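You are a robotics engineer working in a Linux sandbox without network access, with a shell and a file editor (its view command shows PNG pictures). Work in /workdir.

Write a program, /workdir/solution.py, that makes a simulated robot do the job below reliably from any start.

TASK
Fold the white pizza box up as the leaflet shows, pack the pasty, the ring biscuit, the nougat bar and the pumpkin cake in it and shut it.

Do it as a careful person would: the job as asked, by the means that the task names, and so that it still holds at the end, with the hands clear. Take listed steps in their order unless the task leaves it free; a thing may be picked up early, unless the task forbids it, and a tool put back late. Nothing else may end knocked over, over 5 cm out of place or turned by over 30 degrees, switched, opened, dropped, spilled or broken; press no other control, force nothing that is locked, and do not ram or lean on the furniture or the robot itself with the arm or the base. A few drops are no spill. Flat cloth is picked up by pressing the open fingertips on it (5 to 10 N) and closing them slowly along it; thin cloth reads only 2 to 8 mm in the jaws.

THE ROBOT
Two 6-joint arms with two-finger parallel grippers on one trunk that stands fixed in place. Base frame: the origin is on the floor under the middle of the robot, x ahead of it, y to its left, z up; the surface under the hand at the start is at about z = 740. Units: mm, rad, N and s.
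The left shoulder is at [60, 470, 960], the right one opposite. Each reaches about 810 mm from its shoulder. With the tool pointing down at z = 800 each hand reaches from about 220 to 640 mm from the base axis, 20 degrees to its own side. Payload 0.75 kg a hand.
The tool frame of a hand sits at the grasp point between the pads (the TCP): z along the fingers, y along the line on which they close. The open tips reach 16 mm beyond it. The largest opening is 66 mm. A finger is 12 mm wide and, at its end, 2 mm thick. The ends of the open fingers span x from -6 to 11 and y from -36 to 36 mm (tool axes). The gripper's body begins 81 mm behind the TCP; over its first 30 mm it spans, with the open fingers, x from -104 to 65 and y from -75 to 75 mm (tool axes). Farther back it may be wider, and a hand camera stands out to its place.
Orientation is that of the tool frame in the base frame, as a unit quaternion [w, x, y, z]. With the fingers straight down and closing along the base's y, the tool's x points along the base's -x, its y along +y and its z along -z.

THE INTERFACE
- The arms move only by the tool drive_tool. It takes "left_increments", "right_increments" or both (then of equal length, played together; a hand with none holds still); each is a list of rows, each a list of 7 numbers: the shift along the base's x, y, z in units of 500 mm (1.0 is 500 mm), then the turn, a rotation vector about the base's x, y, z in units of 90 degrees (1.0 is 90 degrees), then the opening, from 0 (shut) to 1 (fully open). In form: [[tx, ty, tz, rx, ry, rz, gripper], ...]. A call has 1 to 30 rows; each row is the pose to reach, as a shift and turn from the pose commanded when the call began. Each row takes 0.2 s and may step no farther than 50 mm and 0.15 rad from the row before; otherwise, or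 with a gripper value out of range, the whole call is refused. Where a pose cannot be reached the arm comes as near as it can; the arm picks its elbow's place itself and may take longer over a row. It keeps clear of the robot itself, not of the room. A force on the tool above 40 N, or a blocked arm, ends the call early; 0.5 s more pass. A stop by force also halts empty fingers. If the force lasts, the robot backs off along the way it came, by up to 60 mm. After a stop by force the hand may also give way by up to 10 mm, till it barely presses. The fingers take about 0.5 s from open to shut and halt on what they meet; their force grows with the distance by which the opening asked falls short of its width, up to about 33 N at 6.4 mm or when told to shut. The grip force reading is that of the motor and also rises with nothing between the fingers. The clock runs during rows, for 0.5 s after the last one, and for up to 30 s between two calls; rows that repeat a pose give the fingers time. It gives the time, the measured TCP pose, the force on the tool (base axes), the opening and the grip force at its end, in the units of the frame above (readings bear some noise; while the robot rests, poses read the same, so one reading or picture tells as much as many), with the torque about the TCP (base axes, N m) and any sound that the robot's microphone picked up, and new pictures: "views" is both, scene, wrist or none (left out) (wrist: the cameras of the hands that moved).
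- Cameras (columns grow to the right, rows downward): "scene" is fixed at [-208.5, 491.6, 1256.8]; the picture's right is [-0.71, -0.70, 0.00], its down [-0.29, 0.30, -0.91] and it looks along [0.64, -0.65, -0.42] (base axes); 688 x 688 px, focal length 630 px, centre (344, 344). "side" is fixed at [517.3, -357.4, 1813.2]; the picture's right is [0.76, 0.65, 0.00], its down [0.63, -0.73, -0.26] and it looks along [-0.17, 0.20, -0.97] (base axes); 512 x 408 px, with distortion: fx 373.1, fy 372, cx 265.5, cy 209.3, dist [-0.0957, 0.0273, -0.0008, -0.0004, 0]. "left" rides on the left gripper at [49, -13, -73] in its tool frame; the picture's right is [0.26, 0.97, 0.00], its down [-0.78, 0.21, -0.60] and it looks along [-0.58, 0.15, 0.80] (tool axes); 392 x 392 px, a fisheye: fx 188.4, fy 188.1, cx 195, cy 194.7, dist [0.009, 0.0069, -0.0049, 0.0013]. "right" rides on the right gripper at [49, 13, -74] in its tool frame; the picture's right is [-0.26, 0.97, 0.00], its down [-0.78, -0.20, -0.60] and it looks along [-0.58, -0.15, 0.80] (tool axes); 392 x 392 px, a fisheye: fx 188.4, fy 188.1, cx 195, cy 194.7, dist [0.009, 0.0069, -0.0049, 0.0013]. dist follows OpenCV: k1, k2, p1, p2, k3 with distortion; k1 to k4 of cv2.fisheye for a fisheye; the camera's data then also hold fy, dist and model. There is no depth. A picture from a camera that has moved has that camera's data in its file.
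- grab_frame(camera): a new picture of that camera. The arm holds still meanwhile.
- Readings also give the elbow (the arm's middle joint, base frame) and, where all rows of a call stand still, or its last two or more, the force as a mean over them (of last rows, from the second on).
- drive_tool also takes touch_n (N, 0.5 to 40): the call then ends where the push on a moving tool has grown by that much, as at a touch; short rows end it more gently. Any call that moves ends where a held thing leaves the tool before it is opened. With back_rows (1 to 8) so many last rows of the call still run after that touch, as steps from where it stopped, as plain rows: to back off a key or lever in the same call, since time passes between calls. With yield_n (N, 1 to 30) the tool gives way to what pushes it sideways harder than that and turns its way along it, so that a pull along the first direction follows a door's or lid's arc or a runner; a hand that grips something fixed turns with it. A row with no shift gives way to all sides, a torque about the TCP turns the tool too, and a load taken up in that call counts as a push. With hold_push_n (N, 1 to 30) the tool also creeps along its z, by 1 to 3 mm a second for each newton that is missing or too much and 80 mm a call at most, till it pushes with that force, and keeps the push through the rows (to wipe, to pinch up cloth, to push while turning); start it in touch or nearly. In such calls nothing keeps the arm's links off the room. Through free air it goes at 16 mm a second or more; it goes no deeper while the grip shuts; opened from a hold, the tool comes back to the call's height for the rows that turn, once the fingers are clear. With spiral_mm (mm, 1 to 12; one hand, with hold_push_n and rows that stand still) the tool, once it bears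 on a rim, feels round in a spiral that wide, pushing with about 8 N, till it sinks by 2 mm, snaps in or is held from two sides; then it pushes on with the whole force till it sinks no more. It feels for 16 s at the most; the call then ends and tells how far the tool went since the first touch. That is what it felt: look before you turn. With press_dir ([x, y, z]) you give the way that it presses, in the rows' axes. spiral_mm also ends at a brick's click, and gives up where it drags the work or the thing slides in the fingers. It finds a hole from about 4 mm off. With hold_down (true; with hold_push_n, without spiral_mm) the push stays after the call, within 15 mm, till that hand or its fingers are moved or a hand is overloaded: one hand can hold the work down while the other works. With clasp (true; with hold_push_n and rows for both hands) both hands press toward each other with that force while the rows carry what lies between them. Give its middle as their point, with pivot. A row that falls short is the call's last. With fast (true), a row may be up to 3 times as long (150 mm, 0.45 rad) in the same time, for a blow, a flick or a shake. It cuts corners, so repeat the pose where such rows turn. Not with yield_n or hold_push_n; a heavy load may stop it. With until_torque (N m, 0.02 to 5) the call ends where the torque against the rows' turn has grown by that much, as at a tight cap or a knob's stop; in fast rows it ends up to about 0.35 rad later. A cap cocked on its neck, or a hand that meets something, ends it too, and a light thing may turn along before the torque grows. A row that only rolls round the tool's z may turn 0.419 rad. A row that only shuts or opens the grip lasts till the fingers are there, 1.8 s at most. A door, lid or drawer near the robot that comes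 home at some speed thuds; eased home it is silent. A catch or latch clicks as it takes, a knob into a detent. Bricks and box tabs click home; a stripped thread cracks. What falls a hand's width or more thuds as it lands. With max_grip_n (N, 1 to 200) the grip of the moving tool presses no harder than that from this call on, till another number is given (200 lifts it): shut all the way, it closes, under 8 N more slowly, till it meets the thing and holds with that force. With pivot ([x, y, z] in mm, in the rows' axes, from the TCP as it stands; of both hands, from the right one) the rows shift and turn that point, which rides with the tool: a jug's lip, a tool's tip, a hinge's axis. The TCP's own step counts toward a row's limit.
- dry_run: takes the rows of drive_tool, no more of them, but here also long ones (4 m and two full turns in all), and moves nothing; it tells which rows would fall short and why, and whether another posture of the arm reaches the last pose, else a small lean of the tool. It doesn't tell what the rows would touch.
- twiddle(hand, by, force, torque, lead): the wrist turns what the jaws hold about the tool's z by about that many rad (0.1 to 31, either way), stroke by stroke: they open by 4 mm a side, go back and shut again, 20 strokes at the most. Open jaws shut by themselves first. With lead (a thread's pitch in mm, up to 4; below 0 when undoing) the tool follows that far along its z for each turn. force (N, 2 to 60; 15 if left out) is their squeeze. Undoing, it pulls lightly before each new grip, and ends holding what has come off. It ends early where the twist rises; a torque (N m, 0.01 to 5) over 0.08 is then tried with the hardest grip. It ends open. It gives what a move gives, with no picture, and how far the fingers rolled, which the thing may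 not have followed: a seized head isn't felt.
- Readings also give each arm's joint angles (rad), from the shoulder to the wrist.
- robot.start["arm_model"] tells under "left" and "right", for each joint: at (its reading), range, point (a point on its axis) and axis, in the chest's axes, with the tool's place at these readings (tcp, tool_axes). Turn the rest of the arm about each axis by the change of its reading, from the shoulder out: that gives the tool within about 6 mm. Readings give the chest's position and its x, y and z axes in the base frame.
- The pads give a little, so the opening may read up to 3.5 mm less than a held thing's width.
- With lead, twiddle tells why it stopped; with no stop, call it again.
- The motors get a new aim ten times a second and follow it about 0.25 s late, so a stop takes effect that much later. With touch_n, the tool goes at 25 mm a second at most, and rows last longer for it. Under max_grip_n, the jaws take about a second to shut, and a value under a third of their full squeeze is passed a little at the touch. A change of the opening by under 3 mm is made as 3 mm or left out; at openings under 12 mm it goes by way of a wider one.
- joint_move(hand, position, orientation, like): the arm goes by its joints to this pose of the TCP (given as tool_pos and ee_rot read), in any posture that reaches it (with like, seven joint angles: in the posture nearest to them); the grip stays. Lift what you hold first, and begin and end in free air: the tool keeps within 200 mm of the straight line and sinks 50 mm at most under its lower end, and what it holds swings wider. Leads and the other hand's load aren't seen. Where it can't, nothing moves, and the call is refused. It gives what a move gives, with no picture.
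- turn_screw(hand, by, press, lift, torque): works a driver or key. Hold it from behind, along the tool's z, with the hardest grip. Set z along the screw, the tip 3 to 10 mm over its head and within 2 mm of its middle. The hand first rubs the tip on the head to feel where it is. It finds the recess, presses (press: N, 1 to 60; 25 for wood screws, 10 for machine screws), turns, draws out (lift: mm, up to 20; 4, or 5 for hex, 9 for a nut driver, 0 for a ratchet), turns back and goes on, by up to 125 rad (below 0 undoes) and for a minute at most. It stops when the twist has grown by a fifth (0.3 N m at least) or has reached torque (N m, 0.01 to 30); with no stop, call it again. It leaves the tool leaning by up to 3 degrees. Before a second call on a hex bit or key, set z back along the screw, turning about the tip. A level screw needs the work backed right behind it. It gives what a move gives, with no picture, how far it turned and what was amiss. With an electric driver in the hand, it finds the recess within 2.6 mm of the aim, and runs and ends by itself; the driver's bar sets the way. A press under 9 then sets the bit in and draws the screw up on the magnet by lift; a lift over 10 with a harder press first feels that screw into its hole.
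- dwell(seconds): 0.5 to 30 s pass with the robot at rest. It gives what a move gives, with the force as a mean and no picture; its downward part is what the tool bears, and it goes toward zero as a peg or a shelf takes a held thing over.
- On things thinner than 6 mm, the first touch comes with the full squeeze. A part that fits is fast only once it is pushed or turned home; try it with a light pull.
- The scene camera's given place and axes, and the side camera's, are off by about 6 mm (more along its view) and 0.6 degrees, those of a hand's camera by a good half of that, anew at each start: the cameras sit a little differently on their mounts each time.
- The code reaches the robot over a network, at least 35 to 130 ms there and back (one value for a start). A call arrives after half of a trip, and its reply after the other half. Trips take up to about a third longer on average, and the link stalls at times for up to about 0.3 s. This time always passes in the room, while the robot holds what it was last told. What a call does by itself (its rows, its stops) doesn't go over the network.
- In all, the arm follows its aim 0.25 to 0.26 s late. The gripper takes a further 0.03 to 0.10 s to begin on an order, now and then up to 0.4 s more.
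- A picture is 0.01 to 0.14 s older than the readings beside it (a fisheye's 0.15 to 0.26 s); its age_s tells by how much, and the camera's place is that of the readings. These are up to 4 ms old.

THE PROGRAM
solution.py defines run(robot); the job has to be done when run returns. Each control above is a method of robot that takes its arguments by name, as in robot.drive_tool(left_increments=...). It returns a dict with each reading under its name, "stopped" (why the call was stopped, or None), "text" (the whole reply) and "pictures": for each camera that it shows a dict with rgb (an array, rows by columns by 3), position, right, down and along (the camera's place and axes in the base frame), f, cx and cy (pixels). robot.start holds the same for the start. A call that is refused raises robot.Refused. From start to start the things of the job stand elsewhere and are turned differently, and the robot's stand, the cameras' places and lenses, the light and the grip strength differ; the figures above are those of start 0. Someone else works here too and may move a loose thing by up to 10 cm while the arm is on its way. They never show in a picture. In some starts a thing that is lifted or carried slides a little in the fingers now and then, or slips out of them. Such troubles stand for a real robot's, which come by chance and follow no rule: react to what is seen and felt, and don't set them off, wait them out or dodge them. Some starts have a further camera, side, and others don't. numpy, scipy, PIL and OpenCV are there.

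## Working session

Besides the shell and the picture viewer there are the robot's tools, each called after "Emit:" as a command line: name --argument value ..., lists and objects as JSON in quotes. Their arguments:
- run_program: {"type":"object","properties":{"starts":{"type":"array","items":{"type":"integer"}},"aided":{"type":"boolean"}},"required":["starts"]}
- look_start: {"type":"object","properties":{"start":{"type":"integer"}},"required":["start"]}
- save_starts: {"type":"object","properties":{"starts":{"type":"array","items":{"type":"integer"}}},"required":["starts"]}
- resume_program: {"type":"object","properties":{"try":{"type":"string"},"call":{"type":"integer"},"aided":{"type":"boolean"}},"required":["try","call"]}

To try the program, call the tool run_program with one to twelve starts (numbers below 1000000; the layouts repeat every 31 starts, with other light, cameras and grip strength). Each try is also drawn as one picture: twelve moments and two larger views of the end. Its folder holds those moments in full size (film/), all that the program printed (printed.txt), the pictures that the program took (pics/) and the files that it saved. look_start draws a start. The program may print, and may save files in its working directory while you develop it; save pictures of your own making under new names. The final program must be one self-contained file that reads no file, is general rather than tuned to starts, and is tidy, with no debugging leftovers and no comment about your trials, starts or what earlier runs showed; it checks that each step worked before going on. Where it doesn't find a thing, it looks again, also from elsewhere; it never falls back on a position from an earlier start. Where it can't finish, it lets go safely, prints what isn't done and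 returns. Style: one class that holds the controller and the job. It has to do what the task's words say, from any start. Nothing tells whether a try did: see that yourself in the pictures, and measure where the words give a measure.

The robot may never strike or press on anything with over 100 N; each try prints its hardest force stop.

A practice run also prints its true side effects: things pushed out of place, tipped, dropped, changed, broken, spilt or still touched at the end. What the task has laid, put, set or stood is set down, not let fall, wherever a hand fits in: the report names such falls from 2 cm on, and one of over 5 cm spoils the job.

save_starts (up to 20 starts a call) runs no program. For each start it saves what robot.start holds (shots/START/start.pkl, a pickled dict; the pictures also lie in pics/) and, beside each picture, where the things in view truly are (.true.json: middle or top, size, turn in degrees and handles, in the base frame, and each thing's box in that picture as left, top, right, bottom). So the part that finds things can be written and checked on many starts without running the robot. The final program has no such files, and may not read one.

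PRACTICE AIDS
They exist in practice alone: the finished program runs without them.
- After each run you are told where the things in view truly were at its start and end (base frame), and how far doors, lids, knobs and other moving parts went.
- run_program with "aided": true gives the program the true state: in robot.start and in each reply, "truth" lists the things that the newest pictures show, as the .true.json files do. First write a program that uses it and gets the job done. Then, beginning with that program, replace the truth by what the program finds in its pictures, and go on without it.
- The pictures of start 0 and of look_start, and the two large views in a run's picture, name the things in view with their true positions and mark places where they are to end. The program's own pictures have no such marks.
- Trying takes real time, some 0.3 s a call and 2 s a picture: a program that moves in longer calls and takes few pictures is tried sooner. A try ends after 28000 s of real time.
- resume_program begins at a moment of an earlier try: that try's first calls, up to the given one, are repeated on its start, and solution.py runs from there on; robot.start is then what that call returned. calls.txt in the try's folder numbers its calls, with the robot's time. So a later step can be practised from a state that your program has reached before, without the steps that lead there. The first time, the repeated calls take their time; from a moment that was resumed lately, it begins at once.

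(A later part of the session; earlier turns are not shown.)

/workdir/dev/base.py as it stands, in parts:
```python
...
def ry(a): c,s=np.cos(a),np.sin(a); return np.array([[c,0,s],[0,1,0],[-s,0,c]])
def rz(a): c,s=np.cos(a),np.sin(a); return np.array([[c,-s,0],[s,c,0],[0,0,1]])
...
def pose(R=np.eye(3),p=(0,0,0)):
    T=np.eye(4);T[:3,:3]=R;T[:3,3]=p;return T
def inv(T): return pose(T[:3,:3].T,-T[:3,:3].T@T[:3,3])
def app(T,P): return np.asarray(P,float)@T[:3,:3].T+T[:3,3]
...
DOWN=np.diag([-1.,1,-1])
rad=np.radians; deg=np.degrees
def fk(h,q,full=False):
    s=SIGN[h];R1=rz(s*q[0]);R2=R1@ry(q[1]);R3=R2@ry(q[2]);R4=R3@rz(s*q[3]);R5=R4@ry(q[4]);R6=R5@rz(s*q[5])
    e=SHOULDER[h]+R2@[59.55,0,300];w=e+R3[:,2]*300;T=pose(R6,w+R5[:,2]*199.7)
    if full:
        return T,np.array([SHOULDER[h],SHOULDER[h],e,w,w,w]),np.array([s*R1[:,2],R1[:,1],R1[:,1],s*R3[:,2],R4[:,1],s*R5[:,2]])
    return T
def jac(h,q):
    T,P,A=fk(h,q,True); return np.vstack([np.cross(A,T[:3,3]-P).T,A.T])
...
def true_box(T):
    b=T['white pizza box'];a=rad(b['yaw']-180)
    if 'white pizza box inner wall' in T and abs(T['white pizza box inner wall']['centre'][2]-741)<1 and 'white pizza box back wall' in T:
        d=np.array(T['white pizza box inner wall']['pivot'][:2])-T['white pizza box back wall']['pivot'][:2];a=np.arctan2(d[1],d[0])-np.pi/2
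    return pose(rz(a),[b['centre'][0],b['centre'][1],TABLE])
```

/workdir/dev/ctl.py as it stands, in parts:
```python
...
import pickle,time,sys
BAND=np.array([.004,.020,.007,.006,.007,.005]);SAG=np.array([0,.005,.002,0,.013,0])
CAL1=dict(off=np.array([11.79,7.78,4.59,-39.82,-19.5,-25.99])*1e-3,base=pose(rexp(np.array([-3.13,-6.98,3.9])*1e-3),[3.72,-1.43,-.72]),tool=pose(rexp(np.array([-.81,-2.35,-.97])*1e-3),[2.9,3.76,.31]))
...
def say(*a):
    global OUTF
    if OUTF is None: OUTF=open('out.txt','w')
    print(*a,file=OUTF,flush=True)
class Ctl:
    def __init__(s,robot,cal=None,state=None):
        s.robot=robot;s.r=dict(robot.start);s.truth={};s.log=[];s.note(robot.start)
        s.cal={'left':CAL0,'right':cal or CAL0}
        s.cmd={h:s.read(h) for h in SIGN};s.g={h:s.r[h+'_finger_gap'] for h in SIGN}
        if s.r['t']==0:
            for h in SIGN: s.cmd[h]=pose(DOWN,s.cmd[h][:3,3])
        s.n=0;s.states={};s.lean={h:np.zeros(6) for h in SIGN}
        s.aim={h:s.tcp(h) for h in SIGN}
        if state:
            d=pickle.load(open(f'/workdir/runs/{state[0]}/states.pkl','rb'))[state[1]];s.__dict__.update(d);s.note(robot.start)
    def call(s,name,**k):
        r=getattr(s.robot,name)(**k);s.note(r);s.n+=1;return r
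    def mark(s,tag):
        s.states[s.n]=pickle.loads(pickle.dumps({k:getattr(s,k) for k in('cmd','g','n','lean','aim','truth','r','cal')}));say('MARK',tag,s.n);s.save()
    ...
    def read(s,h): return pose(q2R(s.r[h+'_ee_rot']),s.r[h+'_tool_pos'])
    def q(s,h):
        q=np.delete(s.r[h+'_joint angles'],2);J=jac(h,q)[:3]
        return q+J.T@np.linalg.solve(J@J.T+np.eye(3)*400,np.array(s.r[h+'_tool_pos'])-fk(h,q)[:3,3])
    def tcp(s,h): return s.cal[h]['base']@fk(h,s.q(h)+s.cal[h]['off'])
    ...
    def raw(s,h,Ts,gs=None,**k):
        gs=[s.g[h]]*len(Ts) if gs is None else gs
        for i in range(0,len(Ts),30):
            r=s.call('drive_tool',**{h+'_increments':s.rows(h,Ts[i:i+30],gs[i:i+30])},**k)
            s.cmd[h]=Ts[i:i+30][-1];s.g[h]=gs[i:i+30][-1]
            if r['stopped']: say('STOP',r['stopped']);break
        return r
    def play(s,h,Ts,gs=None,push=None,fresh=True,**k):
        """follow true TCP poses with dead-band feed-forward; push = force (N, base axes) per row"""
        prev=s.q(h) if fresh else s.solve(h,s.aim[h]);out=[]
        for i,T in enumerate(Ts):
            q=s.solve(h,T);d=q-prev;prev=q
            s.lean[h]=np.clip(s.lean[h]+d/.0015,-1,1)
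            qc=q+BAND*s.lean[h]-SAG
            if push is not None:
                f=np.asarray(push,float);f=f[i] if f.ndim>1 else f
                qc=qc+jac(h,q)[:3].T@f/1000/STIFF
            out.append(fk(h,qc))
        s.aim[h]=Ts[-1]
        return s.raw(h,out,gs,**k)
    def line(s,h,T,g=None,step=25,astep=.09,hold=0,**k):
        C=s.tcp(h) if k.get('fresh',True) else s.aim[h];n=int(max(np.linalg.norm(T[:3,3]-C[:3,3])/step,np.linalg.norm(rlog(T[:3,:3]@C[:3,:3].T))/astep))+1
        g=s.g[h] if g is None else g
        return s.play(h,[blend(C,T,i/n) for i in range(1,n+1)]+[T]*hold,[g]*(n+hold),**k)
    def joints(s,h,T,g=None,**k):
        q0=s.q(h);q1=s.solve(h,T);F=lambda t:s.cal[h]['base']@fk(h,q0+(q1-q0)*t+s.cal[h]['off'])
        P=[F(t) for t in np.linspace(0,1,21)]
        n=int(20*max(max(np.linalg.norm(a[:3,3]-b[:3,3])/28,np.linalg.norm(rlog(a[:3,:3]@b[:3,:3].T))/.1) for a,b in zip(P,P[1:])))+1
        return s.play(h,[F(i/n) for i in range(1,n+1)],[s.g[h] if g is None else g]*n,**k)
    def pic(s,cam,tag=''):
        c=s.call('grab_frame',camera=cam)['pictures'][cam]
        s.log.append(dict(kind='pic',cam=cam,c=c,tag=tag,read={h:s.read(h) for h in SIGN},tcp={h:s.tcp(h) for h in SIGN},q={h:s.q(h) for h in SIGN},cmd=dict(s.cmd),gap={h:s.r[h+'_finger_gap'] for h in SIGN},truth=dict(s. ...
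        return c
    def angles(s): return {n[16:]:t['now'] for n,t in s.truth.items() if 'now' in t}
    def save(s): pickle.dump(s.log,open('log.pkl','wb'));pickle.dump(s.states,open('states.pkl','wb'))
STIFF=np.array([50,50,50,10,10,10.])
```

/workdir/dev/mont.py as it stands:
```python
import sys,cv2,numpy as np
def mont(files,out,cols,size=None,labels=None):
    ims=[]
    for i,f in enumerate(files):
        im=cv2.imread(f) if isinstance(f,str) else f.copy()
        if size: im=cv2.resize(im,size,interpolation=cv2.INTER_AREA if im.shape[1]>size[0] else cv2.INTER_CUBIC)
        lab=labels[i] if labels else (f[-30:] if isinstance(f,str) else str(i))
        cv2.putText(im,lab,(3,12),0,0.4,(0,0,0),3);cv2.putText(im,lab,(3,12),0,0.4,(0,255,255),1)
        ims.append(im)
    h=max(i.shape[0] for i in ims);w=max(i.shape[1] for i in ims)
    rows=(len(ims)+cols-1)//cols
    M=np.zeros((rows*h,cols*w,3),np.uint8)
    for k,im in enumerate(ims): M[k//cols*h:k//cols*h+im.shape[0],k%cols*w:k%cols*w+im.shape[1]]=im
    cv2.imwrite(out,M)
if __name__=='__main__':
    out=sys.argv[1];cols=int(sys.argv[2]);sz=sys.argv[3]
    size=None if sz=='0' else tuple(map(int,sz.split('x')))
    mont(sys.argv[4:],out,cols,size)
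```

View /workdir/dev/m1.png

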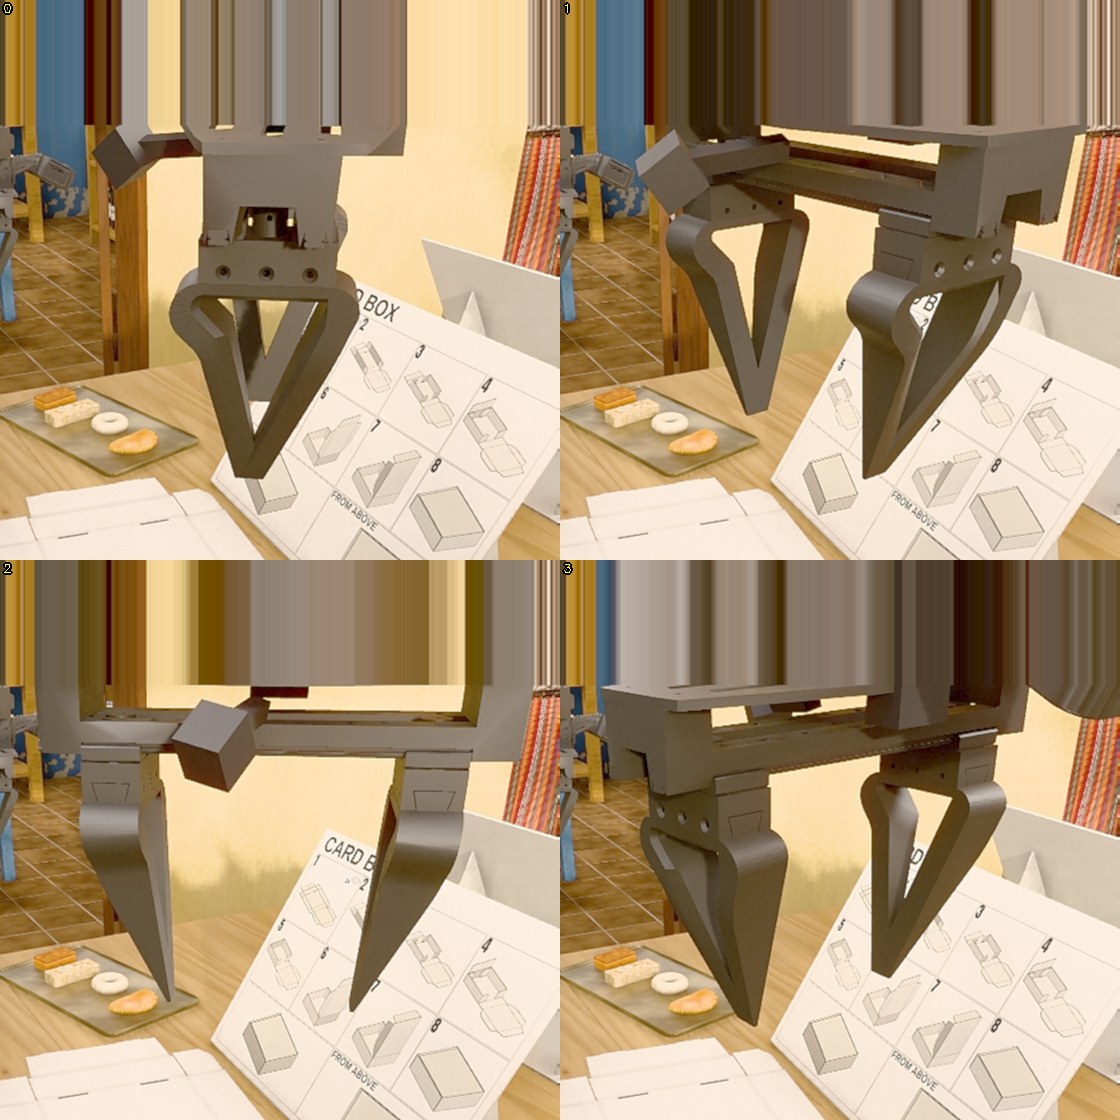

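```bash
cd /workdir
python3 - <<'E'
s=open('dev/ctl.py').read()
s=s.replace("BAND=np.array([.004,.020,.007,.006,.007,.005]);SAG=np.array([0,.005,.002,0,.013,0])","BAND=np.array([.005,.024,.008,.006,.007,.005]);SAG=np.array([0,.004,.001,0,.012,0])")
s=s.replace("STIFF=np.array([50,50,50,10,10,10.])","""STIFF=np.array([150,210,210,100,150,100.])
def main(f):
    def run(robot):
        import traceback
        try: f(robot)
        except Exception: say(traceback.format_exc()[-700:])
        finally: Ctl.last.save()
    return run""")
s=s.replace("s.robot=robot;s.r","Ctl.last=s;s.robot=robot;s.r")
s=s.replace("if r['stopped']: say('STOP',r['stopped']);break","""s.log.append(dict(kind='move',h=h,path=Ts[i:i+30],q=s.q(h),force=r[h+'_force'],torque=r[h+'_wrist_torque'],k=k))
            if r['stopped']:
                say('STOP',r['stopped'])
                if 'commanded pose is now' in r['stopped']: s.cmd[h]=s.read(h)
                break
        for l in r['text'].split('\\n'):
            if 'sound' in l or 'hear' in l or 'microphone' in l: say('SOUND',l)""")
open('dev/ctl.py','w').write(s)
E
cat > solution.py <<'E'
import sys; sys.path.insert(0,'/workdir/dev')
from ctl import *
@main
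def run(robot):
    c=Ctl(robot,CAL1);B=true_box(c.truth);h='right'
    def P(u,v,z,roll,gap):
        # inner fingertip (pad side) at u,v,z ; roll>0 raises the outer finger
        R=ry(-rad(roll))@rz(rad(90))@DOWN
        return B@pose(R,np.array([u,v,z])-R@[2.5,gap/2,16])
    def st(tag):
        T=inv(B)@c.tcp(h);g=c.r[h+'_finger_gap'];b=inv(B)@true_box(c.truth)
        say(tag,'in',app(T,[2.5,g/2,16]),'out',app(T,[2.5,-g/2,16]),'gap',g,c.r[h+'_grip_force'],'F',c.r[h+'_force'],'ang',c.angles()['left side'],'box',b[:2,3],c.truth['white pizza box']['tilt'])
    c.joints(h,P(81,0,40,-1,66),66);c.line(h,P(81,0,10,-1,66));c.line(h,P(81,0,6,-1,66));c.pic(h);st('hover')
    c.mark('hover')
    F=[0,0,-5]
    c.line(h,P(81,0,2,-1,66),step=2,push=F,hold=1);st('down');c.pic(h)
    c.line(h,P(81,0,2,-1,58),58,fresh=False,push=F,hold=3);st('close');c.pic(h)
    for roll,g in((3,58),(6,58),(10,55),(15,52),(20,48),(25,40),(30,30),(30,20)):
        c.line(h,P(81,0,2,roll,g),g,fresh=False,astep=.02,step=3,push=F,hold=1);st(roll);c.pic(h)
    c.pic('scene')
    c.line(h,c.aim[h],40,hold=2);st('open')
    c.line(h,P(75,0,80,10,50),50,step=10);st('up')
    for i in range(3): c.call('dwell',seconds=5);st('wait')
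    c.pic('scene')
E
cat > dev/show.py <<'E'
import sys,glob,os,cv2; sys.path.insert(0,'/workdir/dev')
from mont import mont
# show.py run|last cam cols size [i,j,k|a:b]
run=sys.argv[1]
if run=='last': run=sorted(glob.glob('/workdir/runs/*'))[-1]
else: run=sorted(glob.glob('/workdir/runs/'+run+'*'))[-1]
if os.path.exists('/workdir/dev/m1.png'): os.remove('/workdir/dev/m1.png')
fs=sorted(f for c in sys.argv[2].split(',') for f in glob.glob(f'{run}/pics/*_{c}.png') if not os.path.basename(f).startswith('000'))
if len(sys.argv)>5:
    a=sys.argv[5]
    fs=fs[slice(*[int(x) if x else None for x in a.split(':')])] if ':' in a else [fs[int(i)] for i in a.split(',')]
z=int(sys.argv[4]);mont(fs,'/workdir/dev/m1.png',int(sys.argv[3]),(z,z),[os.path.basename(f)[:-4] for f in fs])
E
```

```text
(no output)
```

Emit:
run_program --starts '[1]' --aided true

```text
start 1: the program ran to its end; ended at 42 s after 31 calls; force stops 0; side effects: none; picture: runs/006_start1/film.png
truly, at the start (base frame, mm): white pizza box middle [369.0, -197.0, 741.0], turned 172.0 degrees; pasty middle [497.0, 80.0, 754.0], turned -160.0 degrees; white pizza box inside top [369.0, -199.0, 742.0], turned 172.0 degrees; ring biscuit middle [487.0, 157.0, 753.0], turned -164.0 degrees; nougat bar middle [452.0, 218.0, 753.0], turned -167.0 degrees; pumpkin cake middle [446.0, 276.0, 754.0], turned -162.0 degrees; white pizza box front wall middle [385.0, -77.0, 741.0], turned to -0.0 degrees (shut 90.0, open 0.0); white pizza box wall top middle [389.0, -49.0, 741.0], turned to -0.0 degrees (shut 90.0, open 0.0); white pizza box right front ear middle [270.0, -61.0, 741.0], turned to -0.0 degrees (shut 90.0, open 0.0); white pizza box inner wall middle [393.0, -22.0, 741.0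], turned to 0.0 degrees (shut 90.0, open 0.0); baking sheet middle [470.0, 175.0, 744.0], turned -164.0 degrees; white pizza box right side middle [253.0, -181.0, 741.0], turned to 0.0 degrees (shut 90.0, open 0.0); white pizza box left front ear middle [501.0, -92.0, 741.0], turned to -0.0 degrees (shut 90.0, open 0.0); white pizza box left side middle [484.0, -213.0, 741.0], turned to 0.0 degrees (shut 90.0, open 0.0); white pizza box back wall middle [352.0, -317.0, 741.0], turned to -0.0 degrees (shut 90.0, open 0.0); white pizza box right back ear middle [237.0, -301.0, 741.0], turned to 0.0 degrees (shut 90.0, open 0.0)
truly, at the end (base frame, mm): white pizza box middle [358.0, -198.0, 741.0], turned 173.0 degrees; pasty middle [497.0, 80.0, 754.0], turned -160.0 degrees; white pizza box inside top [358.0, -199.0, 743.0], turned 173.0 degrees; ring biscuit middle [487.0, 157.0, 753.0], turned -164.0 degrees; nougat bar middle [452.0, 218.0, 753.0], turned -167.0 degrees; pumpkin cake middle [446.0, 276.0, 754.0], turned -162.0 degrees; white pizza box left side middle [474.0, -212.0, 742.0], turned to 1.0 degrees (shut 90.0, open 0.0); white pizza box left back ear middle [459.0, -331.0, 742.0], turned to 0.0 degrees (shut 90.0, open 0.0); white pizza box left front ear middle [489.0, -91.0, 742.0], turned to -0.0 degrees (shut 90.0, open 0.0); box leaflet middle [626.0, -268.0, 873.0], turned -93.0 degrees; white pizza box front wall middle [373.0, -77.0, 741.0], turned to 0.0 degrees (shut 90.0, open 0.0); white pizza box back wall middle [344.0, -318.0, 741.0], turned to -0.0 degrees (shut 90.0, open 0.0); white pizza box wall top middle [377.0, -50.0, 741.0], turned to -0.0 degrees (shut 90.0, open 0.0); white pizza box inner wall middle [380.0, -22.0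, 741.0], turned to -0.0 degrees (shut 90.0, open 0.0); white pizza box right side middle [243.0, -183.0, 741.0], turned to 0.0 degrees (shut 90.0, open 0.0); white pizza box left lid wing middle [435.0, -450.0, 741.0], turned to 0.0 degrees (shut 90.0, open 0.0)
truly, parts that move: white pizza box front wall turns from 90 (shut) to 0 (open) degrees: -0 at the start, -0 to -0 on the way, 0 at the end; white pizza box wall top turns from 90 (shut) to 0 (open) degrees: -0 at the start, -0 to -0 on the way, -0 at the end; white pizza box right front ear turns from 90 (shut) to 0 (open) degrees: -0 at the start, -0 to -0 on the way, 0 at the end; white pizza box inner wall turns from 90 (shut) to 0 (open) degrees: 0 at the start, 0 to 0 on the way, -0 at the end; white pizza box right side turns from 90 (shut) to 0 (open) degrees: 0 at the start, 0 to 0 on the way, 0 at the end; white pizza box left front ear turns from 90 (shut) to 0 (open) degrees: -0 at the start, -0 to -0 on the way, -0 at the end; white pizza box left side turns from 90 (shut) to 0 (open) degrees: 0 at the start, 0 to 1 on the way, 1 at the end; white pizza box back wall turns from 90 (shut) to 0 (open) degrees: -0 at the start, -0 to -0 on the way, -0 at the end
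```

```bash
cd /workdir; R=$(ls -d runs/* | tail -1); cat $R/out.txt; python3 dev/show.py last right,scene 4 340 1:
```

```text
hover in [79.59 -1.14  6.05] out [145.46  -1.14   4.17] gap 65.9 0.2 F [6.1, 2.5, -1.8] ang 0.0 box [0. 0.] 0
MARK hover 4
down in [77.1  -2.41  2.07] out [142.96  -2.11  -0.28] gap 65.9 0.1 F [-1.1, -1.5, 20.8] ang 0.0 box [0. 0.] 0
close in [80.02 -3.14  2.25] out [138.2   -3.01   0.59] gap 58.2 1.0 F [7.3, 3.3, 1.4] ang 0.5 box [-2.97 -0.4 ] 0
3 in [79.9  -3.13  2.43] out [137.45  -2.96   4.72] gap 57.6 0.1 F [5.4, 2.9, 2.6] ang 1.0 box [-2.97 -0.4 ] 0
6 in [79.78 -3.11  2.35] out [137.17  -2.78   7.34] gap 57.6 0.1 F [6.2, 2.7, 2.0] ang 1.0 box [-2.97 -0.4 ] 0
10 in [78.99 -2.93  2.44] out [132.74  -2.5   10.77] gap 54.4 0.0 F [6.0, 2.6, 0.7] ang 1.0 box [-3.96 -0.53] 0
15 in [78.14 -2.8   2.55] out [127.53  -2.2   14.84] gap 50.9 0.0 F [6.3, 2.8, 0.1] ang 1.0 box [-3.96 -0.53] 0
20 in [77.94 -2.77  2.94] out [123.01  -2.45  18.55] gap 47.7 0.1 F [5.0, 1.8, 1.5] ang 1.0 box [-3.96 -0.53] 0
25 in [77.25 -1.86  3.18] out [113.31  -1.49  19.07] gap 39.4 0.1 F [2.4, 0.4, -0.5] ang 1.0 box [-3.96 -0.53] 0
30 in [77.2  -2.54  3.33] out [102.99  -2.24  17.45] gap 29.4 0.0 F [4.3, 3.2, -0.4] ang 1.0 box [-4.96 -0.67] 0
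30 in [75.85  0.67  3.98] out [93.57  0.82 13.67] gap 20.2 0.1 F [1.9, 0.4, -0.8] ang 1.0 box [-4.96 -0.67] 0
open in [70.53  0.97  2.97] out [105.41   1.47  22.54] gap 40.0 0.1 F [-7.4, -4.5, 11.1] ang 1.0 box [-7.93 -1.07] 0
up in [74.38 -1.69 83.05] out [123.63  -1.71  91.1 ] gap 49.9 0.1 F [-3.3, -2.4, -0.3] ang 1.0 box [-10.77  -2.46] 0
wait in [75.33 -1.48 84.18] out [124.59  -1.45  92.12] gap 49.9 0.1 F [-3.4, -1.4, -0.7] ang 1.0 box [-10.77  -2.46] 0
wait in [75.81 -1.26 84.46] out [125.07  -1.29  92.43] gap 49.9 0.1 F [-1.7, -0.5, 0.3] ang 1.0 box [-10.77  -2.46] 0
wait in [75.96 -0.93 84.67] out [125.22  -0.98  92.6 ] gap 49.9 0.1 F [-1.6, -1.0, -0.8] ang 1.0 box [-10.77  -2.46] 0
```

View /workdir/dev/m1.png

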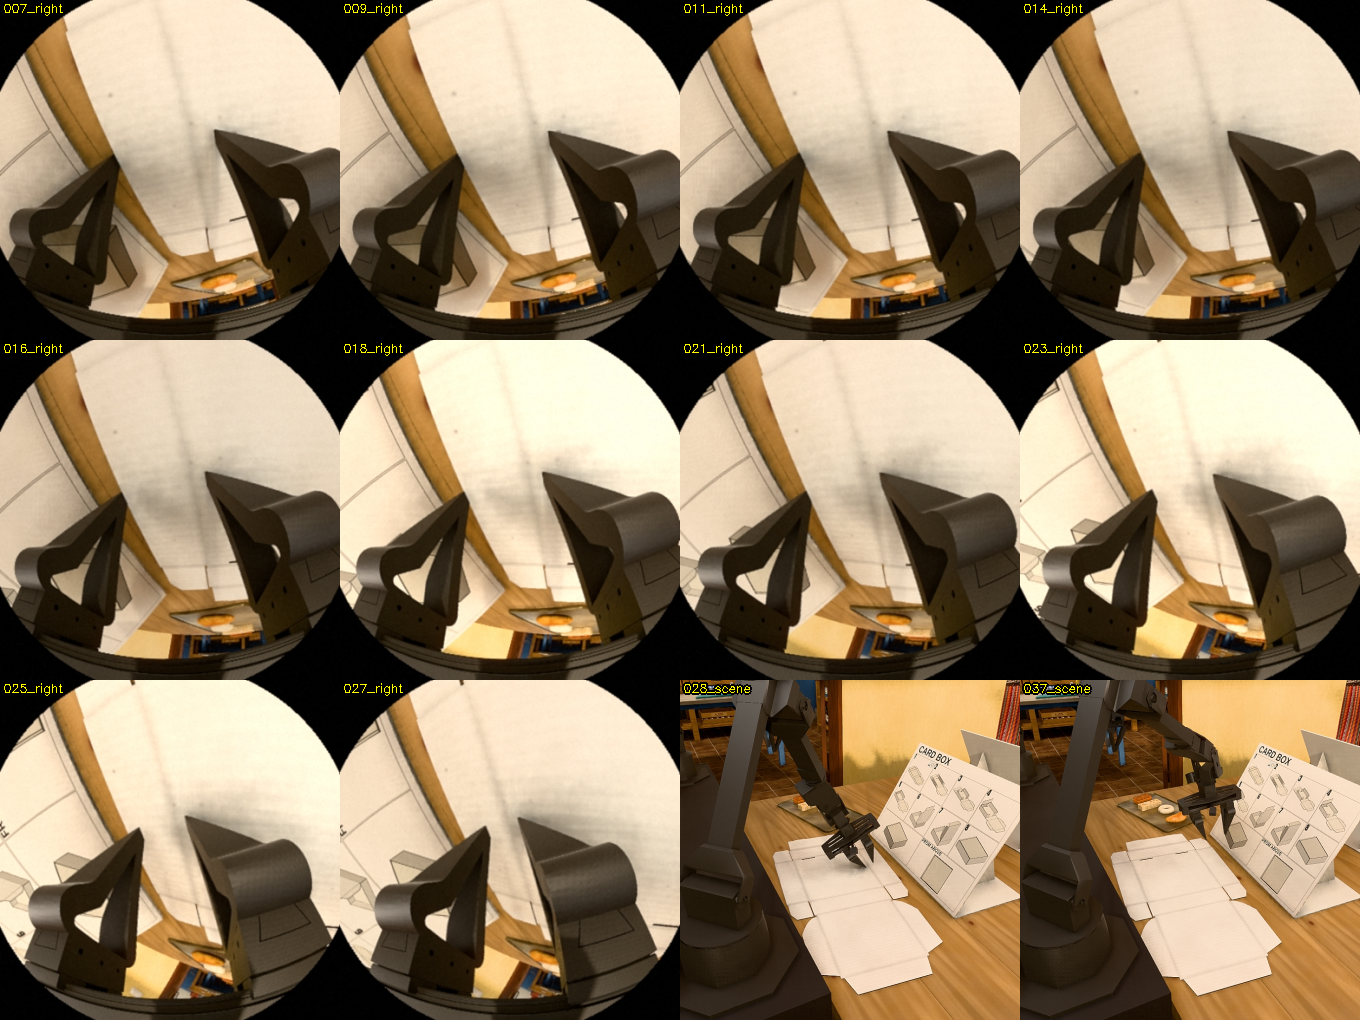

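```bash
cd /workdir; python3 - <<'E'
s=open('dev/ctl.py').read()
s=s.replace("""            qc=q+BAND*s.lean[h]-SAG
            if push is not None:
                f=np.asarray(push,float);f=f[i] if f.ndim>1 else f
                qc=qc+jac(h,q)[:3].T@f/1000/STIFF
""","""            qc=q-SAG
            if push is not None:
                f=np.asarray(push,float);f=f[i] if f.ndim>1 else f
                qc=qc+jac(h,q)[:3].T@f/1000/STIFF
                s.lean[h][1]=0
            qc=qc+BAND*s.lean[h]
""")
open('dev/ctl.py','w').write(s)
E
cat > solution.py <<'E'
import sys; sys.path.insert(0,'/workdir/dev')
from ctl import *
@main
def run(robot):
    c=Ctl(robot,CAL1);B=true_box(c.truth);h='right'
    def P(u,v,z,roll,gap):
        # inner fingertip (pad side) at u,v,z ; roll>0 raises the outer finger
        R=ry(-rad(roll))@rz(rad(90))@DOWN
        return B@pose(R,np.array([u,v,z])-R@[2.5,gap/2,16])
    def st(tag):
        T=inv(B)@c.tcp(h);g=c.r[h+'_finger_gap'];b=inv(B)@true_box(c.truth)
        say(tag,'in',app(T,[2.5,g/2,16]),'out',app(T,[2.5,-g/2,16]),'gap',g,c.r[h+'_grip_force'],'F',c.r[h+'_force'],'ang',c.angles()['left side'],'box',b[:2,3],c.truth['white pizza box']['tilt'])
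    c.joints(h,P(81,0,40,-1,66),66);c.line(h,P(81,0,10,-1,66));c.line(h,P(81,0,6,-1,66));c.pic(h);st('hover')
    c.mark('hover')
    F=[0,0,-16]
    c.line(h,P(81,0,2,-1,66),step=2,push=F,hold=1);st('down');c.pic(h)
    c.line(h,P(81,0,2,-1,58),58,fresh=False,push=F,hold=3);st('close');c.pic(h)
    for roll,g in((3,58),(6,58),(10,55),(15,52),(20,48),(25,40),(30,30),(30,20)):
        c.line(h,P(81,0,2,roll,g),g,fresh=False,astep=.02,step=3,push=F,hold=1);st(roll);c.pic(h)
    c.pic('scene')
    c.line(h,P(81,0,2,30,50),50,hold=2,push=F,fresh=False);st('open')
    c.line(h,P(75,0,80,10,50),50,step=10);st('up')
    for i in range(2): c.call('dwell',seconds=5);st('wait')
    c.pic('scene')
E
```

```text
(no output)
```

Emit:
run_program --starts '[1]' --aided true

```text
start 1: the program ran to its end; ended at 36 s after 30 calls; force stops 0; side effects: none; picture: runs/007_start1/film.png
truly, at the start (base frame, mm): white pizza box middle [369.0, -197.0, 741.0], turned 172.0 degrees; pasty middle [497.0, 80.0, 754.0], turned -160.0 degrees; white pizza box inside top [369.0, -199.0, 742.0], turned 172.0 degrees; ring biscuit middle [487.0, 157.0, 753.0], turned -164.0 degrees; nougat bar middle [452.0, 218.0, 753.0], turned -167.0 degrees; pumpkin cake middle [446.0, 276.0, 754.0], turned -162.0 degrees; white pizza box front wall middle [385.0, -77.0, 741.0], turned to -0.0 degrees (shut 90.0, open 0.0); white pizza box wall top middle [389.0, -49.0, 741.0], turned to -0.0 degrees (shut 90.0, open 0.0); white pizza box right front ear middle [270.0, -61.0, 741.0], turned to -0.0 degrees (shut 90.0, open 0.0); white pizza box inner wall middle [393.0, -22.0, 741.0], turned to 0.0 degrees (shut 90.0, open 0.0); baking sheet middle [470.0, 175.0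, 744.0], turned -164.0 degrees; white pizza box right side middle [253.0, -181.0, 741.0], turned to 0.0 degrees (shut 90.0, open 0.0); white pizza box left front ear middle [501.0, -92.0, 741.0], turned to -0.0 degrees (shut 90.0, open 0.0); white pizza box left side middle [484.0, -213.0, 741.0], turned to 0.0 degrees (shut 90.0, open 0.0); white pizza box back wall middle [352.0, -317.0, 741.0], turned to -0.0 degrees (shut 90.0, open 0.0); white pizza box right back ear middle [237.0, -301.0, 741.0], turned to 0.0 degrees (shut 90.0, open 0.0)
truly, at the end (base frame, mm): white pizza box middle [359.0, -198.0, 741.0], turned 173.0 degrees; pasty middle [497.0, 80.0, 754.0], turned -160.0 degrees; white pizza box inside top [359.0, -200.0, 743.0], turned 173.0 degrees; ring biscuit middle [487.0, 157.0, 753.0], turned -164.0 degrees; nougat bar middle [452.0, 218.0, 753.0], turned -167.0 degrees; pumpkin cake middle [446.0, 276.0, 754.0], turned -162.0 degrees; white pizza box left side middle [475.0, -214.0, 741.0], turned to 0.1 degrees (shut 90.0, open 0.0); white pizza box left front ear middle [491.0, -93.0, 741.0], turned to 0.1 degrees (shut 90.0, open 0.0); white pizza box left back ear middle [459.0, -333.0, 741.0], turned to 0.1 degrees (shut 90.0, open 0.0); box leaflet middle [626.0, -268.0, 873.0], turned -93.0 degrees; white pizza box front wall middle [375.0, -78.0, 741.0], turned to 0.2 degrees (shut 90.0, open 0.0); white pizza box back wall middle [344.0, -318.0, 741.0], turned to -0.0 degrees (shut 90.0, open 0.0); white pizza box wall top middle [379.0, -51.0, 741.0], turned to 0.0 degrees (shut 90.0, open 0.0); white pizza box inner wall middle [382.0, -23.0, 741.0], turned to 0.0 degrees (shut 90.0, open 0.0); white pizza box right side middle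 [244.0, -183.0, 741.0], turned to 0.0 degrees (shut 90.0, open 0.0); white pizza box left lid wing middle [435.0, -451.0, 741.0], turned to 0.0 degrees (shut 90.0, open 0.0)
truly, parts that move: white pizza box front wall turns from 90 (shut) to 0 (open) degrees: -0 at the start, -0 to 0.2 on the way, 0.2 at the end; white pizza box wall top turns from 90 (shut) to 0 (open) degrees: -0 at the start, -0 to -0 on the way, 0 at the end; white pizza box right front ear turns from 90 (shut) to 0 (open) degrees: -0 at the start, -0 to -0 on the way, -0 at the end; white pizza box inner wall turns from 90 (shut) to 0 (open) degrees: 0 at the start, 0 to 0 on the way, 0 at the end; white pizza box right side turns from 90 (shut) to 0 (open) degrees: 0 at the start, 0 to 0 on the way, 0 at the end; white pizza box left front ear turns from 90 (shut) to 0 (open) degrees: -0 at the start, -0 to 0.1 on the way, 0.1 at the end; white pizza box left side turns from 90 (shut) to 0 (open) degrees: 0 at the start, 0 to 9.3 on the way, 0.1 at the end; white pizza box back wall turns from 90 (shut) to 0 (open) degrees: -0 at the start, -0 to -0 on the way, -0 at the end
```

```bash
cd /workdir; R=$(ls -d runs/* | tail -1); cat $R/out.txt; python3 dev/show.py last right,scene 4 300 1:
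```

```text
hover in [79.21 -1.66  5.03] out [145.07  -1.76   2.97] gap 65.9 0.2 F [5.6, 2.1, -2.1] ang 0.0 box [0. 0.] 0
MARK hover 4
down in [76.57 -3.78  2.03] out [141.83  -3.71  -0.39] gap 65.3 0.0 F [-1.4, -0.3, 18.9] ang 0.0 box [0. 0.] 0
close in [78.06 -3.93  2.09] out [141.04  -3.92   0.39] gap 63.0 13.4 F [8.4, 2.6, 17.2] ang 0.6 box [0. 0.] 0
3 in [78.35 -3.9   2.09] out [141.01  -3.87   4.5 ] gap 62.7 13.2 F [7.8, 3.1, 18.2] ang 5.3 box [0. 0.] 0
6 in [78.23 -3.93  2.23] out [140.36  -3.92   7.98] gap 62.4 12.8 F [8.9, 1.9, 18.5] ang 9.3 box [0. 0.] 0
10 in [80.5  -4.18  2.49] out [133.21  -4.05  11.05] gap 53.4 0.1 F [7.2, 2.7, 18.4] ang 0.1 box [-2.97 -0.4 ] 0
15 in [79.99 -4.27  2.69] out [131.12  -3.98  15.83] gap 52.8 0.1 F [8.7, 2.7, 16.4] ang 0.1 box [-2.97 -0.4 ] 0
20 in [80.13 -4.13  2.69] out [123.66  -3.86  17.85] gap 46.1 0.0 F [7.2, 2.0, 16.2] ang 0.1 box [-2.97 -0.4 ] 0
25 in [80.3  -4.2   2.85] out [115.11  -3.9   18.33] gap 38.1 0.1 F [8.8, 2.3, 15.5] ang 0.1 box [-1.98 -0.27] 0
30 in [80.5  -4.44  2.92] out [104.65  -4.13  16.07] gap 27.5 0.0 F [9.5, 2.2, 15.0] ang 0.1 box [-1.98 -0.27] 0
30 in [81.06 -4.91  3.03] out [96.25 -4.65 11.31] gap 17.3 0.2 F [8.3, 3.0, 13.9] ang 0.1 box [-1.85 -1.26] 0
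open in [73.75 -4.75  2.66] out [117.47  -3.94  26.08] gap 49.6 0.1 F [-6.6, -3.5, 15.9] ang 0.1 box [-7.93 -1.07] 0
up in [74.86 -1.42 83.65] out [124.42  -1.37  91.64] gap 50.2 0.1 F [-1.0, -0.3, -2.9] ang 0.1 box [-9.78 -2.33] 0
wait in [75.94 -0.7  85.99] out [125.47  -0.68  94.11] gap 50.2 0.0 F [0.1, -0.1, -1.3] ang 0.1 box [-9.78 -2.33] 0
wait in [76.61 -0.25 86.95] out [126.14  -0.28  95.14] gap 50.2 0.1 F [0.5, 0.9, -1.3] ang 0.1 box [-9.78 -2.33] 0
```

```bash
cd /workdir
python3 - <<'E'
s=open('dev/ctl.py').read()
s=s.replace("""        s.aim[h]=Ts[-1]
""","""        s.aim[h]=Ts[-1]
        if rest:
            out+=[out[-1],fk(h,qc-BAND*s.lean[h]*.8)];s.lean[h]*=.2
            if gs is not None: gs=list(gs)+[gs[-1]]*2
""").replace("push=None,fresh=True,**k","push=None,fresh=True,rest=True,**k")
open('dev/ctl.py','w').write(s)
E
cat > solution.py <<'E'
import sys; sys.path.insert(0,'/workdir/dev')
from ctl import *
@main
def run(robot):
    c=Ctl(robot,CAL1);B=true_box(c.truth);h='right'
    def P(u,v,z,roll,gap):
        R=ry(-rad(roll))@rz(rad(90))@DOWN
        return B@pose(R,np.array([u,v,z])-R@[2.5,gap/2,16])
    def st(tag):
        T=inv(B)@c.tcp(h);g=c.r[h+'_finger_gap'];b=inv(B)@true_box(c.truth)
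        say(tag,'in',app(T,[2.5,g/2,16]),'out',app(T,[2.5,-g/2,16]),'gap',g,c.r[h+'_grip_force'],'F',c.r[h+'_force'],'ang',c.angles()['left side'],'box',b[:2,3],c.truth['white pizza box']['tilt'])
    c.joints(h,P(81,0,40,-1,66),66)
    for top in (6,15,30,40):
        B=true_box(c.truth)
        c.line(h,P(81,0,10,-1,66),66);c.line(h,P(81,0,6,-1,66));st('hover')
        F=[0,0,-16]
        c.line(h,P(81,0,2,-1,66),step=2,push=F);st('down')
        c.line(h,P(81,0,2,-1,62),0,fresh=False,push=F,hold=3,max_grip_n=10);st('close')
        for roll in(3,6,10,15,20,25,30,35,40):
            if roll>top: break
            g=11*np.cos(rad(roll))+np.sqrt(51**2-(11*np.sin(rad(roll)))**2)
            c.line(h,P(81,0,2,roll,g),0,fresh=False,astep=.02,step=3,push=F);st(roll)
        c.pic(h)
        c.line(h,P(81,0,2,top,66),66,hold=2,push=F,fresh=False);st('open')
        c.call('dwell',seconds=3);st('wait')
        c.line(h,P(81,0,8,-1,66),66,step=5);st('up')
    c.pic('scene')
E
```

```text
(no output)
```

Emit:
run_program --starts '[1]' --aided true

```text
start 1: the program ran to its end; ended at 96 s after 56 calls; force stops 0; side effects: none; picture: runs/008_start1/film.png
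truly, at the start (base frame, mm): white pizza box middle [369.0, -197.0, 741.0], turned 172.0 degrees; pasty middle [497.0, 80.0, 754.0], turned -160.0 degrees; white pizza box inside top [369.0, -199.0, 742.0], turned 172.0 degrees; ring biscuit middle [487.0, 157.0, 753.0], turned -164.0 degrees; nougat bar middle [452.0, 218.0, 753.0], turned -167.0 degrees; pumpkin cake middle [446.0, 276.0, 754.0], turned -162.0 degrees; white pizza box front wall middle [385.0, -77.0, 741.0], turned to -0.0 degrees (shut 90.0, open 0.0); white pizza box wall top middle [389.0, -49.0, 741.0], turned to -0.0 degrees (shut 90.0, open 0.0); white pizza box right front ear middle [270.0, -61.0, 741.0], turned to -0.0 degrees (shut 90.0, open 0.0); white pizza box inner wall middle [393.0, -22.0, 741.0], turned to 0.0 degrees (shut 90.0, open 0.0); baking sheet middle [470.0, 175.0, 744.0], turned -164.0 degrees; white pizza box right side middle [253.0, -181.0, 741.0], turned to 0.0 degrees (shut 90.0, open 0.0); white pizza box left front ear middle [501.0, -92.0, 741.0], turned to -0.0 degrees (shut 90.0, open 0.0); white pizza box left side middle [484.0, -213.0, 741.0], turned to 0.0 degrees (shut 90.0, open 0.0); white pizza box back wall middle [352.0, -317.0, 741.0], turned to -0.0 degrees (shut 90.0, open 0.0); white pizza box right back ear middle [237.0, -301.0, 741.0], turned to 0.0 degrees (shut 90.0, open 0.0)
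truly, at the end (base frame, mm): white pizza box middle [337.0, -203.0, 741.0], turned 172.0 degrees; pasty middle [497.0, 80.0, 754.0], turned -160.0 degrees; white pizza box inside top [337.0, -204.0, 742.0], turned 172.0 degrees; ring biscuit middle [487.0, 157.0, 753.0], turned -164.0 degrees; nougat bar middle [452.0, 218.0, 753.0], turned -167.0 degrees; pumpkin cake middle [446.0, 276.0, 754.0], turned -162.0 degrees; white pizza box left side middle [450.0, -218.0, 753.0], turned to 27.5 degrees (shut 90.0, open 0.0); white pizza box left front ear middle [466.0, -97.0, 753.0], turned to -0.0 degrees (shut 90.0, open 0.0); white pizza box left back ear middle [434.0, -337.0, 753.0], turned to 0.0 degrees (shut 90.0, open 0.0); box leaflet middle [626.0, -268.0, 873.0], turned -93.0 degrees; white pizza box front wall middle [353.0, -83.0, 741.0], turned to 0.0 degrees (shut 90.0, open 0.0); white pizza box back wall middle [321.0, -322.0, 741.0], turned to 0.0 degrees (shut 90.0, open 0.0); white pizza box wall top middle [357.0, -55.0, 741.0], turned to -0.0 degrees (shut 90.0, open 0.0); white pizza box inner wall middle [361.0, -27.0, 741.0], turned to -0.0 degrees (shut 90.0, open 0.0); white pizza box right side middle [222.0, -187.0, 741.0], turned to 0.0 degrees (shut 90.0, open 0.0); white pizza box left lid wing middle [411.0, -456.0, 741.0], turned to 0.0 degrees (shut 90.0, open 0.0)
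truly, parts that move: white pizza box front wall turns from 90 (shut) to 0 (open) degrees: -0 at the start, -0 to 0.1 on the way, 0 at the end; white pizza box wall top turns from 90 (shut) to 0 (open) degrees: -0 at the start, -0 to -0 on the way, -0 at the end; white pizza box right front ear turns from 90 (shut) to 0 (open) degrees: -0 at the start, -0 to -0 on the way, -0 at the end; white pizza box inner wall turns from 90 (shut) to 0 (open) degrees: 0 at the start, 0 to 0 on the way, -0 at the end; white pizza box right side turns from 90 (shut) to 0 (open) degrees: 0 at the start, 0 to 0 on the way, 0 at the end; white pizza box left front ear turns from 90 (shut) to 0 (open) degrees: -0 at the start, -0 to -0 on the way, -0 at the end; white pizza box left side turns from 90 (shut) to 0 (open) degrees: 0 at the start, 0 to 56.9 on the way, 27.5 at the end; white pizza box back wall turns from 90 (shut) to 0 (open) degrees: -0 at the start, -0 to 0.1 on the way, 0 at the end
```

```bash
cd /workdir; R=$(ls -d runs/* | tail -1); cat $R/out.txt
```

```text
hover in [79.15 -1.18  5.44] out [145.02  -0.89   3.52] gap 65.9 0.2 F [-0.5, -1.0, -0.5] ang 0.0 box [0. 0.] 0
down in [77.29 -3.56  1.89] out [142.85  -3.19  -0.49] gap 65.6 0.0 F [-1.4, 0.7, 19.2] ang 0.0 box [0. 0.] 0
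close in [78.52 -3.71  1.98] out [142.19  -3.3    0.02] gap 63.7 8.9 F [3.6, 1.4, 16.6] ang 0.4 box [0.99 0.13] 0
3 in [78.26 -3.5   2.32] out [141.92  -3.16   4.62] gap 63.7 8.8 F [2.8, 1.6, 17.6] ang 5.3 box [0.99 0.13] 0
6 in [78.25 -3.35  2.4 ] out [141.41  -2.99   7.9 ] gap 63.4 8.4 F [4.1, 1.1, 17.9] ang 9.0 box [0.99 0.13] 0
open in [78.08 -3.47  2.28] out [143.15  -3.28   7.77] gap 65.3 0.0 F [6.0, 4.6, 16.4] ang 0.0 box [0. 0.] 0
wait in [77.9  -3.55  2.27] out [142.97  -3.63   7.79] gap 65.3 0.1 F [5.4, 3.3, 17.3] ang 0.0 box [0. 0.] 0
up in [79.15 -2.86  8.02] out [145.    -2.95   5.43] gap 65.9 0.0 F [-4.0, -1.1, 0.1] ang 0.0 box [-0.86 -1.12] 0
hover in [77.61 -2.02  3.24] out [143.47  -1.9    0.94] gap 65.9 0.1 F [1.1, 0.8, 0.2] ang 0.0 box [0. 0.] 0
down in [77.43 -2.58  1.95] out [142.99  -2.51  -0.33] gap 65.6 0.0 F [2.3, 1.4, 18.0] ang 0.0 box [0. 0.] 0
close in [78.06 -2.65  2.02] out [142.34  -2.56   0.21] gap 64.3 8.0 F [4.0, 0.4, 15.2] ang 0.4 box [0.99 0.14] 0
3 in [77.87 -2.62  2.24] out [141.82  -2.6    4.71] gap 64.0 8.2 F [5.9, 2.2, 17.2] ang 5.4 box [0.99 0.14] 0
6 in [77.86 -2.61  2.08] out [141.6   -2.47   7.87] gap 64.0 7.8 F [5.6, 1.8, 16.4] ang 9.2 box [0.99 0.14] 0
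10 in [77.55 -2.31  2.59] out [140.14  -2.31  12.67] gap 63.4 8.5 F [4.0, 2.1, 15.6] ang 14.3 box [0.99 0.14] 0
15 in [77.2  -2.37  2.71] out [138.29  -2.23  18.13] gap 63.0 8.1 F [2.7, -0.4, 14.1] ang 20.8 box [0.99 0.14] 0
open in [76.87 -2.78  2.76] out [140.01  -2.73  18.17] gap 65.0 0.1 F [2.4, 2.1, 14.0] ang 4.3 box [0. 0.] 0
wait in [76.88 -2.88  2.76] out [140.03  -2.83  18.17] gap 65.0 0.1 F [0.5, 2.8, 15.8] ang 4.3 box [0. 0.] 0
up in [77.81 -3.93  5.98] out [143.66  -3.81   3.35] gap 65.9 0.0 F [1.1, 0.7, 0.3] ang 4.3 box [-0.85 -1.13] 0
hover in [76.52 -2.24  2.29] out [142.38  -1.96  -0.06] gap 65.9 0.2 F [-0.8, 0.3, -0.4] ang 4.3 box [0. 0.] 0
down in [77.09 -2.32  1.95] out [142.65  -1.94  -0.32] gap 65.6 0.1 F [-2.7, -1.3, 20.9] ang 4.3 box [0. 0.] 0
close in [77.64 -2.31  2.04] out [141.62  -2.1    0.18] gap 64.0 8.2 F [4.3, 2.1, 16.5] ang 4.7 box [0.99 0.14] 0
3 in [77.71 -2.44  2.12] out [141.36  -2.14   4.66] gap 63.7 8.4 F [5.2, 2.8, 16.8] ang 9.9 box [0.99 0.14] 0
6 in [77.78 -2.45  2.28] out [140.91  -2.27   8.14] gap 63.4 8.2 F [6.8, 3.7, 17.8] ang 13.8 box [0.99 0.14] 0
10 in [77.47 -2.35  2.63] out [139.66  -2.09  12.69] gap 63.0 8.5 F [6.7, 3.9, 17.5] ang 18.9 box [0. 0.] 0
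15 in [77.17 -2.42  2.71] out [137.69  -2.15  17.91] gap 62.4 7.9 F [4.2, 2.7, 16.4] ang 25.2 box [0. 0.] 0
20 in [77.03 -2.02  2.55] out [135.42  -1.75  22.77] gap 61.8 8.0 F [2.0, 1.6, 15.4] ang 31.6 box [0. 0.] 0
25 in [78.03 -2.41  3.21] out [132.13  -1.81  27.25] gap 59.2 5.1 F [6.0, 1.5, 11.2] ang 37.3 box [0. 0.] 0
30 in [81.47 -5.01  3.24] out [124.74  -4.52  26.88] gap 49.3 4.2 F [5.5, 2.5, 10.5] ang 33.4 box [-7.79 -2.09] 0
open in [78.09 -5.57  2.87] out [134.64  -5.08  33.47] gap 64.3 0.1 F [2.0, -1.2, 13.4] ang 16.0 box [-12.74  -2.78] 0
wait in [78.09 -5.57  2.87] out [134.64  -5.09  33.47] gap 64.3 0.1 F [1.1, -0.9, 14.7] ang 16.0 box [-12.74  -2.78] 0
up in [78.29 -1.99  7.11] out [144.14  -1.99   4.61] gap 65.9 0.0 F [-2.6, -1.6, 0.8] ang 16.0 box [-14.58  -4.04] 0
hover in [76.99 -3.04  2.91] out [142.85  -2.89   0.43] gap 65.9 0.0 F [1.8, 0.3, -0.7] ang 16.0 box [0. 0.] 0
down in [77.09 -3.25  2.11] out [142.65  -3.16  -0.17] gap 65.6 0.0 F [1.6, 1.9, 18.6] ang 16.0 box [0. 0.] 0
close in [77.58 -3.52  2.06] out [138.34  -3.59  -0.15] gap 60.8 8.0 F [1.9, 1.1, 13.9] ang 16.1 box [0. 0.] 0
3 in [77.85 -3.28  2.31] out [138.02  -3.27   4.33] gap 60.2 8.5 F [2.6, 0.8, 18.0] ang 21.4 box [0. 0.] 0
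6 in [77.72 -3.21  2.23] out [137.3   -3.21   7.4 ] gap 59.8 8.1 F [3.0, 1.9, 13.1] ang 25.4 box [0. 0.] 0
10 in [77.72 -3.2   2.61] out [136.21  -3.16  11.73] gap 59.2 7.9 F [4.0, 1.8, 17.7] ang 30.7 box [0. 0.] 0
15 in [77.54 -3.35  2.78] out [134.08  -3.28  16.59] gap 58.2 7.9 F [-0.8, -0.8, 16.1] ang 37.2 box [0. 0.] 0
20 in [77.96 -3.12  3.15] out [131.27  -2.91  21.26] gap 56.3 5.5 F [4.2, 2.4, 11.5] ang 43.7 box [0. 0.] 0
25 in [81.79 -4.55  3.37] out [126.97  -4.35  23.09] gap 49.3 3.9 F [2.6, 0.8, 12.2] ang 45.4 box [-3.96 -0.55] 0
30 in [82.77 -5.11  3.04] out [122.74  -4.76  24.56] gap 45.4 8.1 F [3.4, -0.3, 13.0] ang 46.3 box [-7.92 -1.1 ] 0
35 in [81.66 -6.25  3.45] out [118.88  -6.02  27.84] gap 44.5 8.0 F [2.8, 1.7, 8.9] ang 51.5 box [-8.78 -2.23] 0
40 in [79.96 -6.83  4.25] out [114.23  -6.43  31.04] gap 43.5 7.8 F [-1.6, -0.9, 14.9] ang 56.8 box [-10.76  -2.5 ] 0
open in [77.54 -6.68  2.88] out [127.99  -5.61  42.72] gap 64.3 0.1 F [0.1, -2.0, 14.5] ang 27.5 box [-11.75  -2.64] 0
wait in [77.53 -6.6   2.87] out [127.76  -5.52  42.52] gap 64.0 0.1 F [0.9, -2.2, 15.8] ang 27.5 box [-11.75  -2.64] 0
up in [78.04 -2.08  7.41] out [143.88  -1.93   4.79] gap 65.9 0.1 F [-0.5, -0.4, 0.9] ang 27.5 box [-14.58  -4.04] 0
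```

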